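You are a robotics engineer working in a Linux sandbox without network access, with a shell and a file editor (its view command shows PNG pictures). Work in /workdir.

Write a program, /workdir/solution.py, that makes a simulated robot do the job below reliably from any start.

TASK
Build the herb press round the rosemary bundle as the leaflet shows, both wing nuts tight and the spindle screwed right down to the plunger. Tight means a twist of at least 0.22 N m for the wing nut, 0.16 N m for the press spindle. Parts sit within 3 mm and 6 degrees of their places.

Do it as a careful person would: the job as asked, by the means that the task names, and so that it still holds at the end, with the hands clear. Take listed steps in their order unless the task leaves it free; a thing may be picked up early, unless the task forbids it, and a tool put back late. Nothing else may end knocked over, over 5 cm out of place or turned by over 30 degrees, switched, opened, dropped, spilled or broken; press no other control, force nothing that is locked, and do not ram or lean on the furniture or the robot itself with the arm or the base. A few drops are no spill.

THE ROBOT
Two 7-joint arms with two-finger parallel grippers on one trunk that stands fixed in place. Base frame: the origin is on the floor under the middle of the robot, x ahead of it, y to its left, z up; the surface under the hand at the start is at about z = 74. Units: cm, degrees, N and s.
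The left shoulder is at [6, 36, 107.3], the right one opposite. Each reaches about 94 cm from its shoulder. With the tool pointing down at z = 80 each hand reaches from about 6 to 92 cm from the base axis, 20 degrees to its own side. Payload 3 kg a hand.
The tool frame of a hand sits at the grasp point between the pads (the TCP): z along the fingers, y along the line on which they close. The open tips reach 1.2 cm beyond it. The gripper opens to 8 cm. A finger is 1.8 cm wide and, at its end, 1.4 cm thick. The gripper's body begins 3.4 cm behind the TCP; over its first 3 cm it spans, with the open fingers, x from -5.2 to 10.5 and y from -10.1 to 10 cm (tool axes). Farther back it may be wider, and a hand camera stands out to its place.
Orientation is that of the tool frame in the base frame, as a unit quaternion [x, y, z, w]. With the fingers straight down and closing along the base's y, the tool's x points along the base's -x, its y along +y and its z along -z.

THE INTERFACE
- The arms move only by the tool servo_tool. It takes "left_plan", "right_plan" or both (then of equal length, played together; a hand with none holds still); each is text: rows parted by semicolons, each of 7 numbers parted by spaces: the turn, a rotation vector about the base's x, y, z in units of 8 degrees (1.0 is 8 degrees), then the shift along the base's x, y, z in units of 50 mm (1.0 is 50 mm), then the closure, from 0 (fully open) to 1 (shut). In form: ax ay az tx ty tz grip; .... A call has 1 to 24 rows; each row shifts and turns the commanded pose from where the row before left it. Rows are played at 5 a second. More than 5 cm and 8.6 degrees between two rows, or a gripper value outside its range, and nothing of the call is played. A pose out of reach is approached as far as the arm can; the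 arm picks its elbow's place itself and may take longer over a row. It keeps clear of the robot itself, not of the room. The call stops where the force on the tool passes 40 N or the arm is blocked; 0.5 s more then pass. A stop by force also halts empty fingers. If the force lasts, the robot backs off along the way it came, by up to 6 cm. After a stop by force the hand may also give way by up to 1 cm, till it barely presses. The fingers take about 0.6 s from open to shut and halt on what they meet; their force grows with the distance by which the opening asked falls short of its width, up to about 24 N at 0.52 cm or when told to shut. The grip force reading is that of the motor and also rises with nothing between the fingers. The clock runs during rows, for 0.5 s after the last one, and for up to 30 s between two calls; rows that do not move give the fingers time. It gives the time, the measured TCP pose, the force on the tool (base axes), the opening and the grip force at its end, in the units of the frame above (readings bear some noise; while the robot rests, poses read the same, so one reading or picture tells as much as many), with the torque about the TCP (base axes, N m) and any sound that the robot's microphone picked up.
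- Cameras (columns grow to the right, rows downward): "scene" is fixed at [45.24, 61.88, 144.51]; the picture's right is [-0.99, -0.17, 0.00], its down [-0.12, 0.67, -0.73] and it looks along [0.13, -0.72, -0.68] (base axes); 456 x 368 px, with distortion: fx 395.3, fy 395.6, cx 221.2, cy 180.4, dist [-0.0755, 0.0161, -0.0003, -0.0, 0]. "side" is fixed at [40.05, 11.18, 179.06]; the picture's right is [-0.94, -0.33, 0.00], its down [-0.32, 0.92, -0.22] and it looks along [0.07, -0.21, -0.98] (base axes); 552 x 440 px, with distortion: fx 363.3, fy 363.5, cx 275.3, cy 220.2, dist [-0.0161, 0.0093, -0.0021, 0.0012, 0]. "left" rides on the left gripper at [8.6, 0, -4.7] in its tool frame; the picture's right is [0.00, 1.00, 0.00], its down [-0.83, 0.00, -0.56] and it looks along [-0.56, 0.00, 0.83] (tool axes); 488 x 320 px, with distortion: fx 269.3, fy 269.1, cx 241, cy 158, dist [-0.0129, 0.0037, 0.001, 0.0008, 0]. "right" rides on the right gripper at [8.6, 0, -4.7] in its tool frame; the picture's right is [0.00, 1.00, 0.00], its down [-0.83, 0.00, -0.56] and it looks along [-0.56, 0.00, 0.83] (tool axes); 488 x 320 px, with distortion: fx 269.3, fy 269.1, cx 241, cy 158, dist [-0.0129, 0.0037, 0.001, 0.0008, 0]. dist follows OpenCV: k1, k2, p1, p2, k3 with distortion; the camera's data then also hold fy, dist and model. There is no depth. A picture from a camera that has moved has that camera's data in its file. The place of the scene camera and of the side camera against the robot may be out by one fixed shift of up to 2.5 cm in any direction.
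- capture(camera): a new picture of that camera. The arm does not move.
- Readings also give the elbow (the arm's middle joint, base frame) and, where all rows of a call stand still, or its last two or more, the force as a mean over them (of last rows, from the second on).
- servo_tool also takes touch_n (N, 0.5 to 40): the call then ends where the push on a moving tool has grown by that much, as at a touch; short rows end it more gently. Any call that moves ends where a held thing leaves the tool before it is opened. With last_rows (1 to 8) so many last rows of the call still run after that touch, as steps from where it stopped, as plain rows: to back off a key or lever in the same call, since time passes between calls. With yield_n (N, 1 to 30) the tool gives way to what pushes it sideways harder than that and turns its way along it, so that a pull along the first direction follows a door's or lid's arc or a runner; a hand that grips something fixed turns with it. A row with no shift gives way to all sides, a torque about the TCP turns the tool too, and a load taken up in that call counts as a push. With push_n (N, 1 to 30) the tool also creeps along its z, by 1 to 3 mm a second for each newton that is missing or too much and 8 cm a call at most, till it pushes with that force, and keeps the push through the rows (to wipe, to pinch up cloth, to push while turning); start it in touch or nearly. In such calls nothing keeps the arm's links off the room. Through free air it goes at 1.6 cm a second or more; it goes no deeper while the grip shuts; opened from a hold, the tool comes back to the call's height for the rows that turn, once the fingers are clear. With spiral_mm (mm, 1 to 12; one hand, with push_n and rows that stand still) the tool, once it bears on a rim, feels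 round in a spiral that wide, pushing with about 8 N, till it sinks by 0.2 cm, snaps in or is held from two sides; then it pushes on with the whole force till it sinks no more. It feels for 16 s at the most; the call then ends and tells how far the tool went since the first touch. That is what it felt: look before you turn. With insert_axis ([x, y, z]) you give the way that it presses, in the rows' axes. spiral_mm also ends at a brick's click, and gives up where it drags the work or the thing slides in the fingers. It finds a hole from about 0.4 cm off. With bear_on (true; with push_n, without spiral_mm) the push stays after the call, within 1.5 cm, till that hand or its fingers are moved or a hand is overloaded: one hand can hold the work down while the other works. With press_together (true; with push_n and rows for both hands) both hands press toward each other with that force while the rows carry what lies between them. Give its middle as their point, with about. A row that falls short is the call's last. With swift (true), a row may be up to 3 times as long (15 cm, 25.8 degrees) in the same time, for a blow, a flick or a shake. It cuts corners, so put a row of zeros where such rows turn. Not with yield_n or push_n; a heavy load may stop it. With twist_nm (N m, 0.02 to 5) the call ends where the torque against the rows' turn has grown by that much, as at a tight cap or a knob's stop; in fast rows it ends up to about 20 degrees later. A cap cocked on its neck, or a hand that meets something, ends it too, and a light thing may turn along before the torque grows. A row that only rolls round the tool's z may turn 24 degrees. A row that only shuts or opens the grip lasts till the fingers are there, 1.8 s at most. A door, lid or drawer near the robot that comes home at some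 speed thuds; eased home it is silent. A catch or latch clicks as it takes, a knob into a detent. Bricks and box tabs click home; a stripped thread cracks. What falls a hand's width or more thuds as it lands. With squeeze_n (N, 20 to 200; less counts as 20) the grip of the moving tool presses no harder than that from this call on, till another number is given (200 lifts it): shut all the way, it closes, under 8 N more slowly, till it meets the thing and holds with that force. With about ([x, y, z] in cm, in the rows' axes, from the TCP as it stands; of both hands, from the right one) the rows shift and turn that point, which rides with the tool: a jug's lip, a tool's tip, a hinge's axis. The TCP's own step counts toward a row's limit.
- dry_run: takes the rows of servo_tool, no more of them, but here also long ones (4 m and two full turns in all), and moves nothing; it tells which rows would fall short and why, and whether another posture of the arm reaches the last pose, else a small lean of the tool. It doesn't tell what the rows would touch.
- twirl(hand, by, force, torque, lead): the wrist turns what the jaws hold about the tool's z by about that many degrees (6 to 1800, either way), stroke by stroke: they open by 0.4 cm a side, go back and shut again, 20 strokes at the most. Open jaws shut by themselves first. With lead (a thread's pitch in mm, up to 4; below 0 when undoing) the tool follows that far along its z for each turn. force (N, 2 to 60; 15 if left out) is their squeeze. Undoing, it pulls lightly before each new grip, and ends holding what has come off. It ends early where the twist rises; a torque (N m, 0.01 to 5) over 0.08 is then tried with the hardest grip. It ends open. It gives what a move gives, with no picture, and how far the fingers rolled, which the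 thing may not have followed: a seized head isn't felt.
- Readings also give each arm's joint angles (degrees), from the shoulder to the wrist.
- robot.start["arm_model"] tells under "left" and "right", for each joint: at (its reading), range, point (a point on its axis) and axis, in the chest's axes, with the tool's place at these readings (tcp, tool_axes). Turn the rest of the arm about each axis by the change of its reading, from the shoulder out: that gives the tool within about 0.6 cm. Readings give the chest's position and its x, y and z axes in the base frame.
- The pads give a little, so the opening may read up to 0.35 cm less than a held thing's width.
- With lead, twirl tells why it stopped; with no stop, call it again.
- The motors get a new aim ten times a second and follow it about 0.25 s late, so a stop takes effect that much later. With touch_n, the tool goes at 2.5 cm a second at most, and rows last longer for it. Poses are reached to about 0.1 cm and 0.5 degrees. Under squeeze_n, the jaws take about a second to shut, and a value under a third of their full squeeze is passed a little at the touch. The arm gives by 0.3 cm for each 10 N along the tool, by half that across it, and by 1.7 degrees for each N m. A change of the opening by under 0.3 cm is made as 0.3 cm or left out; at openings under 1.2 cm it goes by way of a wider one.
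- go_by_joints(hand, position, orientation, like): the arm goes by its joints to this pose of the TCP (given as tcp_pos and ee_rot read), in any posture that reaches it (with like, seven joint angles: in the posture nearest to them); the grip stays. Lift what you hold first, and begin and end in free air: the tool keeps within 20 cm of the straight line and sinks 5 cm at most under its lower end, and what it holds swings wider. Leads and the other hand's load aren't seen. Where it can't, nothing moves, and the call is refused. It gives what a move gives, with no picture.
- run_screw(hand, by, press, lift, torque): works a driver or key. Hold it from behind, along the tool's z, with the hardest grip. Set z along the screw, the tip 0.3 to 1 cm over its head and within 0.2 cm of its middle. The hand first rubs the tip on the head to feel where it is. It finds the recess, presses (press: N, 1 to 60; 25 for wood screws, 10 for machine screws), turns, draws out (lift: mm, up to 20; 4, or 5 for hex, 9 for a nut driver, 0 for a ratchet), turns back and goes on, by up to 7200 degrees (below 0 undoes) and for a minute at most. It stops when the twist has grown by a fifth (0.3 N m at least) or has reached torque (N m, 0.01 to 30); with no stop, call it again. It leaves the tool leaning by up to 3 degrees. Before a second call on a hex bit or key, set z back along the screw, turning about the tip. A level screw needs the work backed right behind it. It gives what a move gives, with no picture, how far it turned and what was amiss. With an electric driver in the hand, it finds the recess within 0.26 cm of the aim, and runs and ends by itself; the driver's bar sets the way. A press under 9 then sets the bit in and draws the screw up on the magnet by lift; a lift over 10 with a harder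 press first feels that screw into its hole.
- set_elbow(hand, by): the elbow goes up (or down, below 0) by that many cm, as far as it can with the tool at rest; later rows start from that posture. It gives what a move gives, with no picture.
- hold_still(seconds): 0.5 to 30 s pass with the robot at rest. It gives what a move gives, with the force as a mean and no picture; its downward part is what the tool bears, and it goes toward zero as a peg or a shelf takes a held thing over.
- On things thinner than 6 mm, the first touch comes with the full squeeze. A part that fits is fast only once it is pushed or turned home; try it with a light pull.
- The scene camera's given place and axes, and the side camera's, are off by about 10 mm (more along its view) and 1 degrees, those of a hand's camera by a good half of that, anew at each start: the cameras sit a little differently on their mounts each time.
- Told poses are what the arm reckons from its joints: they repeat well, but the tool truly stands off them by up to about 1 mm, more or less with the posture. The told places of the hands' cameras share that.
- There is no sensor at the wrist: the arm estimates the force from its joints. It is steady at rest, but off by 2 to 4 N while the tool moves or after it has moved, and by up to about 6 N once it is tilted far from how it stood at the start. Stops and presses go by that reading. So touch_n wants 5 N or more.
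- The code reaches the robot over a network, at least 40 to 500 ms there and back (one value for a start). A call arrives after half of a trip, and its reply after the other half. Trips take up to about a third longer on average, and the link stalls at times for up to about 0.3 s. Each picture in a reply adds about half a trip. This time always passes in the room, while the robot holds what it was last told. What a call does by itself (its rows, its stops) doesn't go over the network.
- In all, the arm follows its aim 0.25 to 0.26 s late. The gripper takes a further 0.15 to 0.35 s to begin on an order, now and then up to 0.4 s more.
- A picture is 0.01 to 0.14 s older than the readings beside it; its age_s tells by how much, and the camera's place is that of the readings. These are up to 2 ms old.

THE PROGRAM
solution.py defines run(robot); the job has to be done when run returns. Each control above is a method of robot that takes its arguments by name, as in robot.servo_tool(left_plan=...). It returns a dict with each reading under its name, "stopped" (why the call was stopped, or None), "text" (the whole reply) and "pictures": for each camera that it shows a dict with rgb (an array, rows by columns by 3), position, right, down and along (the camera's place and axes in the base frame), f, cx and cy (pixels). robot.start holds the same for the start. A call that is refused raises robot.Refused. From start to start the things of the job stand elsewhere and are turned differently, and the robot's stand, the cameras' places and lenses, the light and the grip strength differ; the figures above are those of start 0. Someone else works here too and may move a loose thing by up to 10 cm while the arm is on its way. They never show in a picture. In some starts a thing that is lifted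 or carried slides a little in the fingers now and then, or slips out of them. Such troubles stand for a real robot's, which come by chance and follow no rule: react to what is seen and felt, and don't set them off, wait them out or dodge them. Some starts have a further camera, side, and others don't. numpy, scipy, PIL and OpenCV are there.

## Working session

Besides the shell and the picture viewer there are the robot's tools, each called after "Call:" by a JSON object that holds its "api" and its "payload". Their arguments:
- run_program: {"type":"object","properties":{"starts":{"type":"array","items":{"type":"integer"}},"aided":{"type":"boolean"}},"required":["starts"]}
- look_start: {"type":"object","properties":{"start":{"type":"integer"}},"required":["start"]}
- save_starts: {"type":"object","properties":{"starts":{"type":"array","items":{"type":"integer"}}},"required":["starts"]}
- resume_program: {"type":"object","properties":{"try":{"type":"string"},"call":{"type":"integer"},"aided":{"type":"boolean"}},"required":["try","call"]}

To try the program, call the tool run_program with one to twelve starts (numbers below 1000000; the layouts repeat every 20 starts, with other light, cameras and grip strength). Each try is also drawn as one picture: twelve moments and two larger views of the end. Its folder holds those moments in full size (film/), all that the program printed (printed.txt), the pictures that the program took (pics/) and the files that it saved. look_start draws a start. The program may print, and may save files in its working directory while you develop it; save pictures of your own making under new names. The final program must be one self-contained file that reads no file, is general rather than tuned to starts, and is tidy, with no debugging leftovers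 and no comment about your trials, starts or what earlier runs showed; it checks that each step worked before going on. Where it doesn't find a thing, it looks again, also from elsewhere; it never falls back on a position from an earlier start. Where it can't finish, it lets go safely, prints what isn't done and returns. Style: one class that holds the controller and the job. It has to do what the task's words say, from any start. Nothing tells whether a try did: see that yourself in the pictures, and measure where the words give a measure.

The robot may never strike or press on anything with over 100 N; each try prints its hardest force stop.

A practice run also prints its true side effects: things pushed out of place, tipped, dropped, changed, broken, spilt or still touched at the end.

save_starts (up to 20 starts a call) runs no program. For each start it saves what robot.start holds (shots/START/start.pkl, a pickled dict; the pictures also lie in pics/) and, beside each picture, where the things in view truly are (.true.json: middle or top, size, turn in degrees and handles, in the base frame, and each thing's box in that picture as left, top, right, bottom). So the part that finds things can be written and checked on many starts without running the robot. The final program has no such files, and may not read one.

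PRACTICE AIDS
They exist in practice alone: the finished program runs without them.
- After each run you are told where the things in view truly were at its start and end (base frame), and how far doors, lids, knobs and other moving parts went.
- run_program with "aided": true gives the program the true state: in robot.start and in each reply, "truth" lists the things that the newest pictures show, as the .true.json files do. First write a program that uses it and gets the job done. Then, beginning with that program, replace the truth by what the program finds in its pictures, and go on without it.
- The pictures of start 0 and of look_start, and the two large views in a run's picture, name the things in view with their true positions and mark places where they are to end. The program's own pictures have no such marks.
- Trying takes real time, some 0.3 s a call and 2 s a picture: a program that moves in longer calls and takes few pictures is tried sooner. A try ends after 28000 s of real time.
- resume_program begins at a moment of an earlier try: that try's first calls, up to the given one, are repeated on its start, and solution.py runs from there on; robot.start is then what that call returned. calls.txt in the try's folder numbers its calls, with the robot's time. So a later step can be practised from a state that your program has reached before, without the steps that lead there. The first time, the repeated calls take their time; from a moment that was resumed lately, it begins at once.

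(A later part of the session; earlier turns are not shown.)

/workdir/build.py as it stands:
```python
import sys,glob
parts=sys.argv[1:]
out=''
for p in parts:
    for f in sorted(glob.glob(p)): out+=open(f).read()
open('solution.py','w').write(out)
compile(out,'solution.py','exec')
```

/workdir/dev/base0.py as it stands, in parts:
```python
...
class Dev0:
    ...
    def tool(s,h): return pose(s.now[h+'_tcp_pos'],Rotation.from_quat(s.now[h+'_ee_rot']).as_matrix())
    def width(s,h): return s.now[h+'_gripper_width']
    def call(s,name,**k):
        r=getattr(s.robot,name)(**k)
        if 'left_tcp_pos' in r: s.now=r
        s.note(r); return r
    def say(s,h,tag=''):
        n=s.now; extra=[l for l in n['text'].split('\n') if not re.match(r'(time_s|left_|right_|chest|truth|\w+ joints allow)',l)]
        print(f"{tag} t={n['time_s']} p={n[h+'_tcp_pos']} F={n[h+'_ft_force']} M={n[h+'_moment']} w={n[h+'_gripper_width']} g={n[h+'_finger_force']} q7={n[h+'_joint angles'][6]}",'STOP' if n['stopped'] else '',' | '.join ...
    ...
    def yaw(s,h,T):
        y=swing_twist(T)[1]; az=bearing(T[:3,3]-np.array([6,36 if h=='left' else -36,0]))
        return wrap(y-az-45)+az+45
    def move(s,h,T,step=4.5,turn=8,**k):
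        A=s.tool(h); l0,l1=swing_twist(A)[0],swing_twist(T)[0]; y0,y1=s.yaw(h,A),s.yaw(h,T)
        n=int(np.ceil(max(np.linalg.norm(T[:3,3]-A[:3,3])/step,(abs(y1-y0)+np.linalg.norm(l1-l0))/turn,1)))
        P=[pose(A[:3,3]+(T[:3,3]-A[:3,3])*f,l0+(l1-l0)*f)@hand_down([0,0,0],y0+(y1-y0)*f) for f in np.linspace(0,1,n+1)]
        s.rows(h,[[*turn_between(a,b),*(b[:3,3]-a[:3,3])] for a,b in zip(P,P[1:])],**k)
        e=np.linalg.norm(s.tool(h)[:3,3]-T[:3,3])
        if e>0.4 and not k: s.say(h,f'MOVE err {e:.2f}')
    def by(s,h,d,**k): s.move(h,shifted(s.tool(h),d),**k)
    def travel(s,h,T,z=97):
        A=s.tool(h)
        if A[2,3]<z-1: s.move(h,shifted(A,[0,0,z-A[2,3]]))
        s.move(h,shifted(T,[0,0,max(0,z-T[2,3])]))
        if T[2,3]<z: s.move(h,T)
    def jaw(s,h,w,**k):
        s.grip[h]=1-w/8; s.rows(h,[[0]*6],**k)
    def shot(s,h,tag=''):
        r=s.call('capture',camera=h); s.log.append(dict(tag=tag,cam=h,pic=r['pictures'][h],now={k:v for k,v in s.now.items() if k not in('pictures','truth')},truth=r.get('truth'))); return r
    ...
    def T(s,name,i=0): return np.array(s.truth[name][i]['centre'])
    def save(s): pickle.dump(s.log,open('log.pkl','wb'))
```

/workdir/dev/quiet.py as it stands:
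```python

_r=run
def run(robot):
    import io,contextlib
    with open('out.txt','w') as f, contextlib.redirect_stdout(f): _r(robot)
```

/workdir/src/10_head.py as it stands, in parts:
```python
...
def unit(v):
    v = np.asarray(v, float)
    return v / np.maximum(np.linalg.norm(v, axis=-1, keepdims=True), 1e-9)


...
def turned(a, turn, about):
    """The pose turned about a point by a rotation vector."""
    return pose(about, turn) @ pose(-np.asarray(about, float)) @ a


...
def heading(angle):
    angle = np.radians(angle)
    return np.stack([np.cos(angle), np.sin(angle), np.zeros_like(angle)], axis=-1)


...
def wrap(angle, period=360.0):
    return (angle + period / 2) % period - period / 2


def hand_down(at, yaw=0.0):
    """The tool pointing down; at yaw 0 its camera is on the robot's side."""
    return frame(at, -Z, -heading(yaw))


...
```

View /workdir/v/a.png

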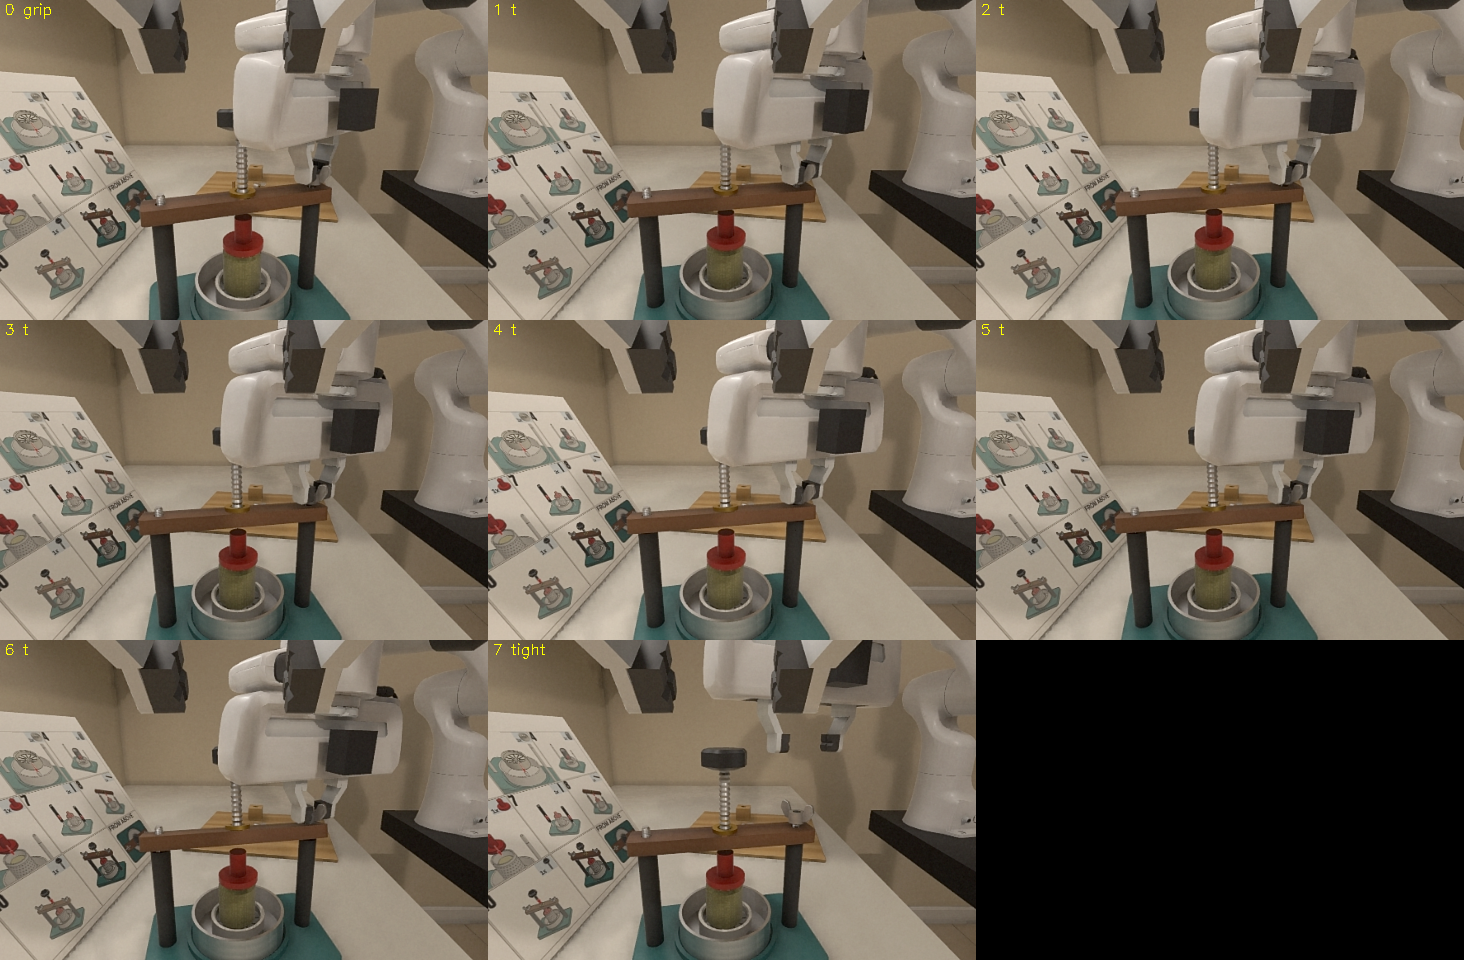

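```bash
cd /workdir
cat > dev/exp5.py <<'EOF'
import time
def run(robot):
    s=Dev0(robot)
    try:
        B=np.array([59.2,6.88,74]); by=18; h='right'
        def nut(n='wing nut'): print('   ',[[t[k] for k in('centre','tilt','yaw')] for t in s.truth[n][:1]+s.truth['press base']])
        def R(*rows,**k): s.call('servo_tool',right_plan=';'.join(f'0 0 {a/8:.4f} 0 0 {z/5:.4f} {g}' for a,z,g in rows),**k)
        s.by(h,-heading(108)*18); s.by(h,[0,0,8]); s.move(h,hand_down([50,-25,100],100))
        K=B+[0,0,21.8]
        s.grip['left']=0.2
        s.travel('left',hand_down(K+[0,0,3],-3),z=101); s.shot('left','knob'); s.move('left',hand_down(K,-3)); s.jaw('left',0); s.say('left','knob'); nut('press spindle')
        s.by('left',[0,0,5]); s.by('left',[0,30,0]); s.call('capture',camera='scene'); nut('press spindle')
        N=B-7.8*heading(by); N[2]=90.2
        s.grip[h]=0.4
        s.travel(h,hand_down(N+[0,0,3],137),z=99); s.move(h,hand_down(N,137)); s.jaw(h,0); s.say(h,'grip'); nut()
        for k in range(12):
            R(*[(-20,-0.075/9,1)]*9,twist_nm=0.3); s.say(h,f'turn {k} yaw={s.yaw(h,s.tool(h)):.0f}');  nut()
            if s.now['stopped']: break
            R((0,0,0.35),*[(22.5,0,0.35)]*8,(0,0,1))
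        R((0,0,1),(0,0,1),(0,0,1)); s.say(h,'rest')
        for k in range(8):
            R((-3,0,1),(0,0,1),(0,0,1)); s.say(h,f'step {k} yaw={s.yaw(h,s.tool(h)):.1f}'); nut()
            if abs(s.now['right_moment'][2])>0.8 or s.now['stopped']: break
        s.jaw(h,5); s.say(h,'open'); s.by(h,[0,0,7]); s.say(h,'up'); s.shot(h,'tight'); nut(); 
        s.move(h,hand_down([50,-25,100],100))
        h='left'; B=s.T('press base'); 
        s.move(h,hand_down([B[0],B[1],98],-3)); s.by(h,[0,0,-3],touch_n=5,step=0.2); s.say(h,'in'); nut('press spindle')
        for k in range(3):
            s.call('twirl',hand=h,by=720,lead=4,torque=0.3); s.say(h,'twirl'); nut('press spindle'); print(s.now['text'][:600] if k==0 else '')
    finally: s.save()
EOF
python3 build.py src/10_head.py dev/base0.py dev/exp5.py dev/quiet.py
```

```text
(no output)
```

Call:
{"api": "resume_program", "payload": {"try": "009_start2", "call": 210, "aided": true}}

```text
start 2: the program ran to its end; ended at 486 s after 47 calls; force stops 0; side effects: none; picture: runs/011_start2/film.png
truly, at the start (base frame, cm): press base middle [59.2, 6.9, 81.5], turned -162.0 degrees; drip pan middle [41.6, 32.2, 76.4], turned 89.0 degrees; drain disc middle [61.1, 45.4, 75.8], turned 11.0 degrees; sieve tube middle [52.5, 36.2, 77.8], turned -72.0 degrees; rosemary bundle middle [61.4, 36.2, 77.3], turned -134.0 degrees; red plunger middle [61.3, 27.1, 76.5], turned 116.0 degrees; wooden crossbar middle [44.9, -23.6, 75.7], turned 104.0 degrees; black sleeve middle [63.3, -22.2, 80.3], turned -99.0 degrees; black sleeve middle [62.2, -29.1, 80.3], turned -99.0 degrees; wing nut middle [54.5, -18.2, 75.6], turned -127.0 degrees; wing nut middle [56.0, -29.5, 75.6], turned -130.0 degrees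; press spindle middle [72.4, -31.3, 75.9], turned 174.0 degrees; parts board middle [55.0, -30.0, 76.1], turned -99.0 degrees; parts board middle [51.7, 36.3, 74.4], turned -90.0 degrees
truly, at the end (base frame, cm): press base middle [59.2, 6.9, 81.5], turned -162.0 degrees; drip pan middle [59.1, 7.0, 77.2], turned 107.0 degrees; drain disc middle [59.1, 7.0, 77.0], turned -15.0 degrees; sieve tube middle [50.8, 43.6, 77.8], turned -69.0 degrees; rosemary bundle middle [59.5, 7.1, 79.7], turned -159.0 degrees; red plunger middle [59.3, 6.9, 83.9], turned 93.0 degrees; wooden crossbar middle [59.1, 6.9, 87.5], turned 18.0 degrees; black sleeve middle [66.6, 9.3, 81.1], turned -169.0 degrees; black sleeve middle [51.7, 4.4, 81.1], turned -170.0 degrees; wing nut middle [51.8, 4.5, 89.1], turned -18.0 degrees; wing nut middle [56.1, -29.3, 75.6], turned -130.0 degrees; press spindle middle [73.3, -11.6, 75.6], turned -160.0 degrees; parts board middle [54.9, -30.0, 76.1], turned -99.0 degrees; leaflet middle [87.7, 0.1, 87.3], turned -93.0 degrees; parts board middle [51.7, 36.3, 74.4], turned -90.0 degrees
```

```bash
cd /workdir; cut -c1-600 runs/011_start2/out.txt
```

```text
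knob t=367.9 p=[59.19, 6.75, 95.76] F=[1.3, 0.6, 0.0] M=[0.03, 0.24, -0.15] w=4.54 g=34.0 q7=22.3  
    [[[59.2, 6.8, 92.3], 1, -63.0], [[59.2, 6.9, 81.5], 0, -162.0]]
    [[[59.8, 36.8, 97.3], 9, -63.0], [[59.2, 6.9, 81.5], 0, -162.0]]
grip t=380.4 p=[51.79, 4.42, 90.26] F=[-2.1, -4.6, 4.6] M=[-0.16, -0.02, -0.04] w=1.58 g=33.9 q7=-80.7  
    [[[51.8, 4.4, 89.6], 0, 137.0], [[59.2, 6.9, 81.5], 0, -162.0]]
turn 0 yaw=-43 t=383.8 p=[51.69, 4.53, 90.21] F=[-7.2, -3.4, 3.8] M=[-0.11, 0.02, -0.2] w=1.58 g=33.9 q7=87.0  
    [[[51.8, 4.4, 89.5], 0, -43.0], [[59.2, 6.9, 81.5], 0, -162.0]]
turn 1 yaw=-43 t=390.9 p=[51.72, 4.52, 90.03] F=[-4.7, -0.9, 4.2] M=[0.03, -0.18, -0.06] w=1.6 g=33.8 q7=86.3  
    [[[51.8, 4.5, 89.5], 0, 138.0], [[59.2, 6.9, 81.5], 0, -162.0]]
turn 2 yaw=-43 t=397.7 p=[51.7, 4.52, 89.97] F=[-6.8, -1.1, 0.7] M=[0.13, -0.25, -0.17] w=1.6 g=34.2 q7=86.1  
    [[[51.8, 4.5, 89.4], 0, -42.0], [[59.2, 6.9, 81.5], 0, -162.0]]
turn 3 yaw=-43 t=405.9 p=[51.71, 4.53, 89.84] F=[-3.7, -0.9, 3.0] M=[-0.09, 0.17, -0.12] w=1.6 g=34.1 q7=85.8  
    [[[51.8, 4.5, 89.3], 0, 139.0], [[59.2, 6.9, 81.5], 0, -162.0]]
turn 4 yaw=-43 t=414.2 p=[51.7, 4.53, 89.82] F=[-4.9, -2.3, 2.7] M=[0.06, -0.09, -0.15] w=1.6 g=34.0 q7=85.8  
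    [[[51.8, 4.5, 89.3], 0, -40.0], [[59.2, 6.9, 81.5], 0, -162.0]]
turn 5 yaw=-43 t=421.8 p=[51.73, 4.5, 89.75] F=[-4.9, -0.8, 4.6] M=[-0.19, 0.2, -0.03] w=1.6 g=34.0 q7=85.7  
    [[[51.8, 4.5, 89.2], 0, 140.0], [[59.2, 6.9, 81.5], 0, -162.0]]
turn 6 yaw=2 t=430.2 p=[51.7, 4.49, 89.68] F=[0.7, 0.8, 2.2] M=[-0.05, 0.08, 0.08] w=1.6 g=33.6 q7=43.4 STOP stopped in row 8 (right hand): the torque grew by the amount asked; the commanded pose is now the measured one
    [[[51.8, 4.5, 89.2], 0, 6.0], [[59.2, 6.9, 81.5], 0, -162.0]]
rest t=431.5 p=[51.7, 4.49, 89.68] F=[1.4, 0.8, 1.6] M=[-0.06, 0.09, 0.06] w=1.6 g=34.2 q7=43.5  
step 0 yaw=-1.4 t=432.9 p=[51.7, 4.5, 89.68] F=[-0.2, 1.6, 0.3] M=[-0.2, -0.07, 0.03] w=1.6 g=34.7 q7=46.5  
    [[[51.8, 4.5, 89.2], 0, 3.0], [[59.2, 6.9, 81.5], 0, -162.0]]
step 1 yaw=-4.4 t=434.3 p=[51.7, 4.5, 89.68] F=[-0.2, 0.3, 0.7] M=[0.05, -0.05, -0.04] w=1.6 g=33.5 q7=49.3  
    [[[51.8, 4.5, 89.2], 0, 0.0], [[59.2, 6.9, 81.5], 0, -162.0]]
step 2 yaw=-7.6 t=435.7 p=[51.7, 4.5, 89.68] F=[-1.5, 0.6, 0.2] M=[0.0, -0.09, -0.08] w=1.6 g=34.2 q7=52.2  
    [[[51.8, 4.5, 89.2], 0, -3.0], [[59.2, 6.9, 81.5], 0, -162.0]]
step 3 yaw=-10.3 t=437.1 p=[51.7, 4.5, 89.68] F=[-1.9, 0.9, 0.0] M=[-0.14, -0.22, -0.14] w=1.6 g=34.7 q7=54.7  
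    [[[51.8, 4.5, 89.2], 0, -6.0], [[59.2, 6.9, 81.5], 0, -162.0]]
step 4 yaw=-13.4 t=438.5 p=[51.7, 4.51, 89.68] F=[-1.1, 0.5, 0.6] M=[-0.11, -0.1, -0.17] w=1.6 g=34.0 q7=57.7  
    [[[51.8, 4.5, 89.2], 0, -9.0], [[59.2, 6.9, 81.5], 0, -162.0]]
step 5 yaw=-16.4 t=439.9 p=[51.7, 4.51, 89.68] F=[-1.4, 0.6, 0.6] M=[-0.02, -0.12, -0.14] w=1.6 g=34.5 q7=60.4  
    [[[51.8, 4.5, 89.1], 0, -12.0], [[59.2, 6.9, 81.5], 0, -162.0]]
step 6 yaw=-19.6 t=441.2 p=[51.7, 4.51, 89.67] F=[-3.2, 0.5, 0.4] M=[-0.06, -0.26, -0.13] w=1.6 g=34.5 q7=63.4  
    [[[51.8, 4.5, 89.1], 0, -15.0], [[59.2, 6.9, 81.5], 0, -162.0]]
step 7 yaw=-22.4 t=442.6 p=[51.71, 4.52, 89.67] F=[-1.5, 0.5, -0.2] M=[-0.13, -0.16, -0.06] w=1.6 g=34.8 q7=66.1  
    [[[51.8, 4.5, 89.1], 0, -18.0], [[59.2, 6.9, 81.5], 0, -162.0]]
open t=444.0 p=[51.71, 4.52, 89.67] F=[-1.5, 0.6, -0.3] M=[-0.11, -0.14, -0.08] w=5.0 g=0.0 q7=66.1  
up t=445.1 p=[51.72, 4.5, 96.68] F=[-2.4, 1.3, 0.5] M=[-0.17, -0.14, 0.06] w=5.0 g=0.2 q7=65.5  
    [[[51.8, 4.5, 89.1], 0, -18.0], [[59.2, 6.9, 81.5], 0, -162.0]]
in t=455.7 p=[59.18, 7.05, 96.01] F=[-0.6, 0.8, 1.5] M=[0.05, -0.04, 0.07] w=4.54 g=33.6 q7=23.2 STOP stopped in row 12 (left hand): the force on the tool changed by as much as was asked; 
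    [[[59.7, 7.1, 92.5], 9, -63.0], [[59.2, 6.9, 81.5], 0, -162.0]]
twirl t=481.2 p=[59.21, 7.09, 95.7] F=[0.5, 0.2, 0.6] M=[0.04, 0.11, -0.25] w=0.0 g=18.0 q7=-13.9 STOP heard: thud, thud | fingers rolled: 220.0 | strokes: 2 | stopped: the grip shut on nothing
    [[[73.3, -11.6, 75.6], 75, -160.0], [[59.2, 6.9, 81.5], 0, -162.0]]
time_s: 481.2
left_tcp_pos: [59.21, 7.09, 95.7]
left_ee_rot: [0.368, 0.93, 0.003, -0.002]
left_ft_force: [0.5, 0.2, 0.6]
left_mean force: [0.32, 0.23, 0.39]
left_moment: [0.04, 0.11, -0.25]
left_gripper_width: 0.0
left_finger_force: 18.0
left_joint angles: [27.0, 17.3, 1.7, 113.1, -1.1, 49.9, -13.9]
left_elbow: [21.3, 27.89, 135.0]
right_tcp_pos: [49.92, -24.97, 100.02]
right_ee_rot: [0.766, -0.643, 0.001, -0.001]
right_ft_force: [0.4, 0.2, 1.3]
right_mean force: [0.41, 0.16, 1.25]
right_moment: [-0.14, 0.18, -0.12]
right_gripper_width: 5.0
right_finger_force: 0.0
right_joint angles: [18.2, -1
twirl t=483.6 p=[59.21, 7.09, 95.7] F=[0.4, 0.2, 0.4] M=[0.03, 0.1, -0.24] w=0.0 g=18.4 q7=-13.9 STOP fingers rolled: 0.0 | strokes: 0 | stopped: the jaws are shut, and hold nothing
    [[[73.3, -11.6, 75.6], 75, -160.0], [[59.2, 6.9, 81.5], 0, -162.0]]

twirl t=485.8 p=[59.21, 7.09, 95.7] F=[0.3, 0.2, 0.4] M=[0.03, 0.09, -0.25] w=0.0 g=17.2 q7=-13.9 STOP fingers rolled: 0.0 | strokes: 0 | stopped: the jaws are shut, and hold nothing
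    [[[73.3, -11.6, 75.6], 75, -160.0], [[59.2, 6.9, 81.5], 0, -162.0]]
```

```bash
cd /workdir
cat dump.py; python3 dump.py; cat runs/011_start2/calls.txt | tail -50 | tr '\n' ';'
```

```text
import json,glob,pickle,os
for s in range(20):
    d=pickle.load(open(f'shots/{s}/start.pkl','rb'))
    th={}
    for f in sorted(glob.glob(f'shots/{s}/pics/*.true.json')):
        for t in json.load(open(f))['things']:
            th[(t['name'],tuple(t['centre']))]=t
    print('==',s,list(d['pictures']),d['left_tcp_pos'],d['right_tcp_pos'],d['chest position'],d['chest axes'][0], d['pictures']['scene']['position'], d['pictures']['scene']['rgb'].shape, d['pictures']['left']['rgb'].shape, d['pictures']['left']['f'])
    print('   '+'; '.join(f"{t['name'].split()[-1]} {t['centre'][0]:.0f},{t['centre'][1]:.0f},{t['centre'][2]:.1f} y{t['yaw']:.0f}"+(f" t{t['tilt']}" if t['tilt'] else '') for k,t in sorted(th.items())))
== 0 ['scene', 'right', 'left', 'side'] [40.94, 3.12, 109.29] [50.78, -40.41, 98.68] [0.0, 0.0, 107.3] [1.0, 0.0004, 0.0] [ 45.24  61.88 144.51] (368, 456, 3) (320, 488, 3) 269.3
   sleeve 67,-36,80.3 y-86; sleeve 68,-43,80.3 y-86; disc 73,10,75.8 y24; pan 47,21,76.4 y-82; board 59,17,74.4 y-78; board 61,-45,76.1 y-86; base 67,-14,81.5 y77; spindle 77,-46,76.0 y22 t68; plunger 64,8,76.5 y-78; bundle 70,20,77.3 y152; tube 61,28,77.8 y63; nut 61,-34,75.6 y-163 t90; nut 62,-42,75.6 y18 t90; crossbar 50,-45,75.7 y-86
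== 1 ['scene', 'right', 'left', 'side'] [53.34, 17.43, 104.32] [58.45, -29.14, 101.44] [-0.01, 0.0, 107.29] [1.0, 0.0, 0.0] [-31.98 151.82 209.13] (368, 456, 3) (320, 488, 3) 269.3
   sleeve 67,-34,80.3 y-91; sleeve 68,-27,80.3 y-91; disc 48,32,75.8 y139; pan 48,18,76.3 y-180 t8; board 59,32,74.4 y-94; board 60,-36,76.1 y-91; base 59,-4,81.5 y26; spindle 71,-41,76.4 y0 t75; plunger 60,19,76.5 y42; bundle 71,24,77.3 y-93; tube 70,34,77.8 y16; nut 59,-25,75.6 y-85 t90; nut 61,-37,75.6 y-37 t90; crossbar 52,-37,75.7 y-96
== 2 ['scene', 'right', 'left', 'side'] [59.53, 27.0, 106.27] [47.16, -22.13, 101.39] [-0.0, 0.03, 107.3] [1.0, 0.0, 0.0] [ -9.14  97.05 163.36] (368, 456, 3) (320, 488, 3) 269.3
   sleeve 62,-29,80.3 y-99; sleeve 63,-22,80.3 y-99; disc 61,45,75.8 y11; pan 42,32,76.4 y89; board 52,36,74.4 y-90; board 55,-30,76.1 y-99; base 59,7,81.5 y-162; spindle 72,-31,75.9 y174 t82; plunger 61,27,76.5 y116; bundle 61,36,77.3 y-134; tube 52,36,77.8 y-72; nut 54,-18,75.6 y-127 t90; nut 56,-30,75.6 y-130 t90; crossbar 45,-24,75.7 y104
== 3 ['scene', 'right', 'left', 'side'] [60.56, 23.92, 102.0] [59.07, -28.13, 99.27] [-0.01, 0.02, 107.3] [1.0, 0.0004, 0.0] [ 74.62  75.93 140.99] (368, 456, 3) (320, 488, 3) 269.3
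   sleeve 81,-25,80.3 y-92; sleeve 81,-18,80.3 y-92; disc 86,33,75.8 y88; pan 60,23,76.4 y114; board 74,-26,76.1 y-92; board 75,32,74.4 y-96; base 77,3,81.5 y-10; spindle 85,-29,76.4 y89 t75; plunger 76,19,76.5 y97; bundle 76,29,77.3 y-55; tube 75,42,77.8 y31; nut 70,-13,75.6 y-171 t90; nut 73,-23,75.6 y-155 t90; crossbar 69,-39,75.7 y-58
== 4 ['scene', 'right', 'left', 'side'] [56.09, 10.06, 101.56] [61.13, -33.36, 108.61] [-0.0, -0.01, 107.3] [1.0, 0.0004, 0.0] [ 63.29  96.41 226.93] (368, 456, 3) (320, 488, 3) 269.3
   sleeve 73,-40,80.3 y-94; sleeve 74,-33,80.3 y-94; disc 57,36,75.8 y94; pan 51,20,76.4 y-177; board 63,25,74.4 y-89; board 66,-41,76.1 y-94; base 62,-6,81.5 y150; spindle 73,-53,76.2 y-155 t73; plunger 66,12,76.5 y166; bundle 78,18,77.3 y33; tube 75,29,77.8 y31; nut 62,-30,75.6 y64 t90; nut 67,-43,75.6 y-151 t90; crossbar 50,-40,75.6 y75 t12
== 5 ['scene', 'right', 'left', 'side'] [63.47, 10.28, 105.27] [46.28, -48.67, 99.24] [-0.01, -0.01, 107.28] [1.0, 0.0004, 0.0] [ 75.26 -77.61 155.75] (368, 456, 3) (320, 488, 3) 269.3
   sleeve 67,-33,80.3 y-87; sleeve 68,-40,80.3 y-87; disc 55,24,75.8 y-148; pan 48,12,76.4 y35; leaflet 92,-5,87.3 y-95; board 59,15,74.4 y-102; board 61,-42,76.1 y-87; base 58,-14,81.5 y140; spindle 66,-56,76.0 y-27 t68; plunger 62,4,76.5 y59; bundle 62,14,77.3 y-102; tube 64,21,77.8 y-66; nut 55,-40,75.6 y-101 t90; nut 58,-42,75.9 y-87; crossbar 48,-46,75.7 y88
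== 6 ['scene', 'right', 'left', 'side'] [40.62, 5.9, 106.0] [50.77, -34.85, 102.09] [-0.01, 0.02, 107.29] [1.0, 0.0, 0.0] [ 82.93 114.19 210.86] (368, 456, 3) (320, 488, 3) 269.3
   sleeve 76,-22,80.3 y-80; sleeve 77,-29,80.3 y-80; disc 53,40,75.7 y-138 t14; pan 57,23,76.4 y96; board 70,-32,76.1 y-80; base 72,-2,81.5 y108; spindle 70,-41,76.4 y114 t75; plunger 79,19,76.5 y-163; bundle 79,30,77.3 y176; tube 54,13,77.5 y-79 t13; nut 62,-22,75.6 y-58 t90; nut 68,-32,75.9 y-80; crossbar 59,-38,75.7 y115
== 7 ['scene', 'right', 'left', 'side'] [64.95, 17.5, 103.69] [49.65, -22.42, 101.12] [-0.01, 0.02, 107.31] [1.0, 0.0004, 0.0] [ 50.3  -64.82 151.68] (368, 456, 3) (320, 488, 3) 269.3
   sleeve 77,-16,80.3 y-84; sleeve 78,-23,80.3 y-84; disc 77,36,75.8 y119; pan 58,28,76.4 y33; board 71,-26,76.1 y-84; board 71,28,74.4 y-91; base 70,2,81.5 y-156; spindle 77,-37,76.4 y126 t75; plunger 74,18,76.5 y-91; bundle 74,24,77.3 y87; tube 84,24,77.8 y109; nut 66,-13,75.6 y-63 t83; nut 69,-19,75.6 y124 t90; crossbar 59,-31,75.7 y98
== 8 ['scene', 'right', 'left', 'side'] [56.28, 16.13, 105.9] [55.69, -30.34, 107.8] [-0.01, 0.01, 107.29] [1.0, 0.0, 0.0] [  3.9  -74.12 138.91] (368, 456, 3) (320, 488, 3) 269.3
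   sleeve 71,-30,80.3 y-84; sleeve 72,-37,80.3 y-84; disc 75,30,75.8 y-2; pan 61,20,76.4 y158; board 65,22,74.4 y-100; board 65,-40,76.1 y-84; base 63,-7,81.5 y143; spindle 71,-50,76.4 y127 t75; plunger 65,9,76.5 y-8; bundle 72,18,77.3 y15; tube 54,36,77.8 y94; nut 52,-32,75.6 y-86 t90; nut 61,-46,75.6 y7 t90; crossbar 80,-42,75.7 y-69
== 9 ['scene', 'right', 'left', 'side'] [57.44, 27.28, 107.39] [62.88, -23.15, 104.24] [0.01, -0.01, 107.29] [1.0, 0.0004, 0.0] [ 20.61  65.33 145.88] (368, 456, 3) (320, 488, 3) 269.3
   sleeve 68,-31,80.3 y-92; sleeve 69,-24,80.3 y-92; disc 72,32,75.8 y-24; pan 62,16,76.4 y-178; leaflet 93,-6,87.3 y-76; board 61,28,74.4 y-88; board 61,-32,76.1 y-92; base 55,-4,81.5 y-156; spindle 69,-40,76.4 y-89 t75; plunger 72,23,76.5 y-168; bundle 64,27,77.3 y-88; tube 67,43,77.5 y-143 t16; nut 57,-20,75.6 y17 t90; nut 62,-37,75.6 y-136 t90; crossbar 51,-28,75.7 y-97
== 10 ['scene', 'right', 'left', 'side'] [53.36, 17.27, 105.16] [49.79, -30.76, 100.65] [-0.0, -0.01, 107.29] [1.0, 0.0004, 0.0] [ 95.47  50.49 149.93] (368, 456, 3) (320, 488, 3) 269.3
   sleeve 84,-30,80.3 y-89; sleeve 84,-37,80.3 y-89; disc 83,24,75.8 y-108; pan 60,4,76.4 y-9; board 73,14,74.4 y-93; board 77,-39,76.1 y-89; base 81,-12,81.5 y-16; spindle 85,-43,76.4 y143 t75; plunger 84,4,76.5 y149; bundle 78,10,77.3 y92; tube 72,26,77.8 y-169; nut 78,-36,75.6 y174 t90; nut 79,-31,75.6 y-142 t90; crossbar 66,-38,75.7 y-89
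== 11 ['scene', 'right', 'left', 'side'] [59.85, 29.35, 98.45] [53.67, -23.48, 107.25] [0.02, -0.01, 107.3] [1.0, 0.0, 0.0] [ 32.82 -73.2  141.15] (368, 456, 3) (320, 488, 3) 269.3
   sleeve 66,-21,80.3 y-87; sleeve 66,-28,80.3 y-87; disc 60,27,75.8 y-75; pan 45,27,76.4 y-115; board 58,33,74.4 y-92; board 59,-30,76.1 y-87; base 64,3,81.5 y-89; spindle 70,-35,76.4 y118 t75; plunger 73,18,76.2 y137 t19; bundle 69,29,77.3 y-15; tube 66,45,77.8 y89; nut 54,-24,75.6 y167 t90; nut 59,-31,75.6 y148 t90; crossbar 47,-37,75.7 y130
== 12 ['scene', 'right', 'left', 'side'] [60.03, 4.14, 99.84] [45.2, -43.57, 105.04] [-0.01, -0.01, 107.29] [1.0, 0.0004, 0.0] [ 22.31  55.06 140.89] (368, 456, 3) (320, 488, 3) 269.3
   sleeve 78,-42,80.3 y-95; sleeve 78,-35,80.3 y-95; disc 73,30,75.8 y137; pan 55,11,76.4 y95; board 70,18,74.4 y-84; board 71,-44,76.1 y-95; base 71,-12,81.5 y165; spindle 75,-58,75.9 y-90 t69; plunger 84,14,76.5 y76; bundle 77,19,77.3 y71; tube 66,6,77.8 y-154; nut 68,-48,75.6 y135 t90; nut 72,-37,75.6 y16 t90; crossbar 60,-42,75.7 y-95
== 13 ['scene', 'right', 'left', 'side'] [51.03, 37.93, 106.14] [51.94, -12.86, 103.37] [-0.0, 0.02, 107.3] [1.0, 0.0, 0.0] [  5.59  66.22 140.38] (368, 456, 3) (320, 488, 3) 269.3
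   sleeve 65,-9,80.3 y-85; sleeve 66,-16,80.3 y-85; disc 52,46,75.8 y-170; pan 51,35,76.4 y-88; board 58,41,74.4 y-88; board 59,-18,76.1 y-85; base 55,10,81.5 y-129; spindle 70,-22,76.4 y119 t75; plunger 68,31,76.5 y-47; bundle 69,42,77.3 y-138; tube 63,50,77.8 y-157; nut 59,-9,75.6 y-26 t90; nut 60,-20,75.6 y21 t90; crossbar 51,-20,75.7 y83
== 14 ['scene', 'right', 'left', 'side'] [52.93, 11.19, 100.52] [61.79, -31.49, 98.63] [-0.01, -0.0, 107.29] [1.0, 0.0004, 0.0] [ 82.18  60.24 156.72] (368, 456, 3) (320, 488, 3) 269.3
   sleeve 72,-24,80.3 y-86; sleeve 73,-30,80.3 y-86; disc 58,41,75.7 y-149 t14; pan 52,27,76.4 y69; board 66,-33,76.1 y-86; board 66,27,74.4 y-90; base 63,-4,81.5 y-74; spindle 74,-43,76.4 y138 t75; plunger 75,14,76.5 y-16; bundle 75,32,77.3 y-19; tube 67,42,77.5 y7 t14; nut 62,-30,75.6 y-16 t90; nut 66,-25,75.6 y48 t90; crossbar 60,-42,75.7 y-56
== 15 ['scene', 'right', 'left', 'side'] [56.19, 20.69, 98.4] [56.22, -22.55, 106.94] [-0.0, 0.01, 107.3] [1.0, 0.0004, 0.0] [ 92.81 -61.15 146.03] (368, 456, 3) (320, 488, 3) 269.3
   sleeve 83,-20,80.3 y-97; sleeve 84,-14,80.3 y-97; disc 77,45,75.8 y176; pan 61,43,76.4 y44; board 76,-22,76.1 y-97; board 76,38,74.4 y-93; base 70,7,81.5 y-127; spindle 76,-34,76.2 y-81 t73; plunger 87,25,76.5 y-139; bundle 86,36,77.3 y174; tube 84,44,77.8 y-7; nut 67,-19,75.6 y83 t90; nut 72,-14,75.6 y-180 t90; crossbar 59,-25,75.5 y79 t16
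== 16 ['scene', 'right', 'left', 'side'] [49.26, 29.07, 106.71] [60.19, -17.8, 108.87] [-0.0, -0.01, 107.31] [1.0, 0.0004, 0.0] [ 30.61 -68.81 140.41] (368, 456, 3) (320, 488, 3) 269.3
   sleeve 72,-25,80.3 y-97; sleeve 73,-18,80.3 y-97; disc 56,43,75.8 y166; pan 59,20,76.4 y-2; board 64,33,74.4 y-94; board 64,-26,76.1 y-97; base 69,2,81.5 y-27; spindle 69,-37,76.4 y144 t75; plunger 75,18,76.2 y-12 t18; bundle 71,27,77.3 y-53; tube 73,44,77.8 y30; nut 60,-32,75.6 y118 t90; nut 64,-18,75.6 y70 t90; crossbar 50,-16,75.5 y-97 t28
== 17 ['scene', 'right', 'left', 'side'] [56.96, 25.05, 104.72] [51.57, -19.81, 101.23] [-0.0, 0.01, 107.29] [1.0, 0.0, 0.0] [  3.6   63.72 137.63] (368, 456, 3) (320, 488, 3) 269.3
   sleeve 74,-21,80.3 y-91; sleeve 74,-14,80.3 y-91; disc 74,50,75.8 y-110; pan 59,30,76.4 y-84; leaflet 96,18,87.3 y-85; board 66,40,74.4 y-84; board 67,-23,76.1 y-91; base 60,11,81.5 y-11; spindle 62,-32,76.4 y92 t75; plunger 79,36,76.5 y-127; bundle 71,39,77.3 y-39; tube 57,43,77.8 y116; nut 61,-24,75.6 y-68 t90; nut 62,-19,75.6 y-143 t90; crossbar 56,-21,75.7 y-91
== 18 ['scene', 'right', 'left', 'side'] [48.14, 6.15, 103.16] [51.39, -33.87, 107.02] [-0.02, 0.0, 107.3] [1.0, 0.0004, 0.0] [ 53.32  47.77 162.45] (368, 456, 3) (320, 488, 3) 269.3
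   sleeve 72,-32,80.3 y-87; sleeve 73,-39,80.3 y-87; disc 54,32,75.8 y-114; pan 76,10,76.4 y85; board 63,20,74.4 y-91; board 66,-42,76.1 y-87; base 69,-14,81.5 y38; spindle 66,-50,76.5 y-94 t78; plunger 66,10,76.5 y-91; bundle 64,17,77.3 y-40; tube 62,27,77.8 y-172; nut 54,-29,75.6 y161 t90; nut 60,-40,75.6 y105 t90; crossbar 50,-48,75.6 y106 t11
== 19 ['scene', 'right', 'left', 'side'] [53.02, 37.79, 108.79] [50.39, -16.29, 107.49] [0.0, -0.01, 107.29] [1.0, 0.0, 0.0] [ 62.66 -66.66 145.09] (368, 456, 3) (320, 488, 3) 269.3
   sleeve 72,-19,80.3 y-90; sleeve 72,-12,80.3 y-90; disc 50,48,75.8 y41; pan 62,26,76.4 y-59; board 65,36,74.4 y-91; board 65,-21,76.1 y-90; base 69,9,81.5 y0; spindle 64,-35,75.9 y-25 t82; plunger 76,31,76.5 y42; bundle 66,41,77.3 y-164; tube 60,51,77.5 y-11 t14; nut 60,-23,75.6 y-2 t90; nut 62,-6,74.8 y-159 t90; crossbar 50,-11,75.7 y-117
208 349.5 s servo_tool;209 350.5 s servo_tool;210 350.7 s capture;211 352.5 s servo_tool;212 353.7 s servo_tool;213 356.9 s servo_tool;214 359.2 s servo_tool;215 363.4 s servo_tool;216 364.3 s servo_tool;217 364.6 s capture;218 365.6 s servo_tool;219 367.9 s servo_tool;220 369.2 s servo_tool;221 372.2 s servo_tool;222 372.5 s capture;223 375.7 s servo_tool;224 377.0 s servo_tool;225 378.1 s servo_tool;226 380.4 s servo_tool;227 383.8 s servo_tool;228 388.4 s servo_tool;229 390.9 s servo_tool;230 395.1 s servo_tool;231 397.7 s servo_tool;232 402.5 s servo_tool;233 405.9 s servo_tool;234 410.6 s servo_tool;235 414.2 s servo_tool;236 418.8 s servo_tool;237 421.8 s servo_tool;238 426.5 s servo_tool;239 430.2 s servo_tool;240 431.5 s servo_tool;241 432.9 s servo_tool;242 434.3 s servo_tool;243 435.7 s servo_tool;244 437.1 s servo_tool;245 438.5 s servo_tool;246 439.9 s servo_tool;247 441.2 s servo_tool;248 442.6 s servo_tool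;249 444.0 s servo_tool;250 445.1 s servo_tool;251 445.4 s capture;252 449.4 s servo_tool;253 452.4 s servo_tool;254 455.7 s servo_tool;255 481.2 s twirl;256 483.6 s twirl;257 485.8 s twirl;
```

```bash
cd /workdir; cat > dev/exp6.py <<'EOF'
import time
def run(robot):
    s=Dev0(robot); print('start',time.strftime('%X'))
    try:
        h='right'
        def nut(n='wing nut'): return [[t[k] for k in('centre','tilt','yaw')] for t in s.truth[n][:1]+s.truth['press base']]
        def R(*rows,**k): s.call('servo_tool',**{h+'_plan':';'.join(f'0 0 {a/8:.4f} 0 0 {z/5:.4f} {g}' for a,z,g in rows)},**k)
        def tell(tag,n='wing nut'): m=s.now; print(tag,f"yaw={s.yaw(h,s.tool(h)):.1f} q7={m[h+'_joint angles'][6]} z={m[h+'_tcp_pos'][2]} F={m[h+'_ft_force']} M={m[h+'_moment']} w={s.width(h)}",nut(n),m['stopped'] or '',[l for l in m['text'].split('\n') if 'heard' in l])
        s.call('capture',camera='scene')
        high=0
        for k in range(45):
            R((-6,0,1)); tell(k)
            high+=s.now[h+'_moment'][2]>0.3
            if s.now[h+'_moment'][2]>0.9 or high>=8: break
            if s.now[h+'_joint angles'][6]>150: R((0,0,0.35),*[(22.5,0,0.35)]*8,(0,0,1)); tell('regrip')
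        s.jaw(h,5); tell('open'); s.by(h,[0,0,7]); tell('up'); s.shot(h,'tight')
        s.move(h,hand_down([50,-25,100],100)); print(time.strftime('%X'))
        h='left'; s.call('capture',camera='scene'); B=s.T('press base')
        s.move(h,hand_down([B[0],B[1],99],-3)); s.call('capture',camera='scene'); S=s.T('press spindle'); P=s.tool(h)[:3,3]
        a=unit(P-S); print(S,P,a)
        s.move(h,turned(s.tool(h),unit(np.cross(a,Z))*s.truth['press spindle'][0]['tilt'],P)); tell('straight','press spindle')
        S=s.T('press spindle'); s.by(h,[B[0]-S[0],B[1]-S[1],0]); tell('over','press spindle')
        s.by(h,[0,0,-4],touch_n=5,step=0.2); tell('in','press spindle')
        s.jaw(h,6); s.by(h,[0,0,3]); tell('free','press spindle')
        K=s.T('press spindle')+[0,0,3.5]; yaw=wrap(s.truth['press spindle'][0]['yaw']+90,60)+120
        s.move(h,hand_down(K+[0,0,3],yaw)); s.move(h,hand_down(K,yaw)); s.jaw(h,0); tell('grip','press spindle')
        for k in range(5):
            s.call('twirl',hand=h,by=720,lead=4,torque=0.3); s.say(h,'twirl'); print(nut('press spindle'),time.strftime('%X'))
            if s.now['stopped']: break
    finally: s.save()
EOF
python3 build.py src/10_head.py dev/base0.py dev/exp6.py dev/quiet.py
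```

```text
(no output)
```

Call:
{"api": "resume_program", "payload": {"try": "011_start2", "call": 248, "aided": true}}

```text
start 2: the program ran to its end; ended at 512 s after 62 calls; force stops 0; side effects: none; picture: runs/012_start2/film.png
truly, at the start (base frame, cm): press base middle [59.2, 6.9, 81.5], turned -162.0 degrees; drip pan middle [41.6, 32.2, 76.4], turned 89.0 degrees; drain disc middle [61.1, 45.4, 75.8], turned 11.0 degrees; sieve tube middle [52.5, 36.2, 77.8], turned -72.0 degrees; rosemary bundle middle [61.4, 36.2, 77.3], turned -134.0 degrees; red plunger middle [61.3, 27.1, 76.5], turned 116.0 degrees; wooden crossbar middle [44.9, -23.6, 75.7], turned 104.0 degrees; black sleeve middle [63.3, -22.2, 80.3], turned -99.0 degrees; black sleeve middle [62.2, -29.1, 80.3], turned -99.0 degrees; wing nut middle [54.5, -18.2, 75.6], turned -127.0 degrees; wing nut middle [56.0, -29.5, 75.6], turned -130.0 degrees; press spindle middle [72.4, -31.3, 75.9], turned 174.0 degrees; parts board middle [55.0, -30.0, 76.1], turned -99.0 degrees; parts board middle [51.7, 36.3, 74.4], turned -90.0 degrees
truly, at the end (base frame, cm): press base middle [59.1, 6.9, 81.5], turned -162.0 degrees; drip pan middle [59.2, 6.9, 77.2], turned 106.0 degrees; drain disc middle [59.2, 6.9, 77.0], turned -16.0 degrees; sieve tube middle [50.8, 43.6, 77.8], turned -69.0 degrees; rosemary bundle middle [59.5, 7.0, 79.7], turned -160.0 degrees; red plunger middle [59.4, 6.8, 83.9], turned 93.0 degrees; wooden crossbar middle [59.1, 6.9, 87.5], turned 18.0 degrees; black sleeve middle [66.5, 9.3, 81.1], turned -168.0 degrees; black sleeve middle [51.6, 4.4, 81.1], turned -170.0 degrees; wing nut middle [51.7, 4.4, 89.1], turned -97.0 degrees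; wing nut middle [56.1, -29.3, 75.6], turned -130.0 degrees; press spindle middle [59.7, 14.9, 77.8], turned -59.0 degrees; leaflet middle [87.5, 0.1, 87.3], turned -93.0 degrees; parts board middle [51.7, 36.3, 74.4], turned -90.0 degrees; parts board middle [54.9, -30.0, 76.1], turned -99.0 degrees
```

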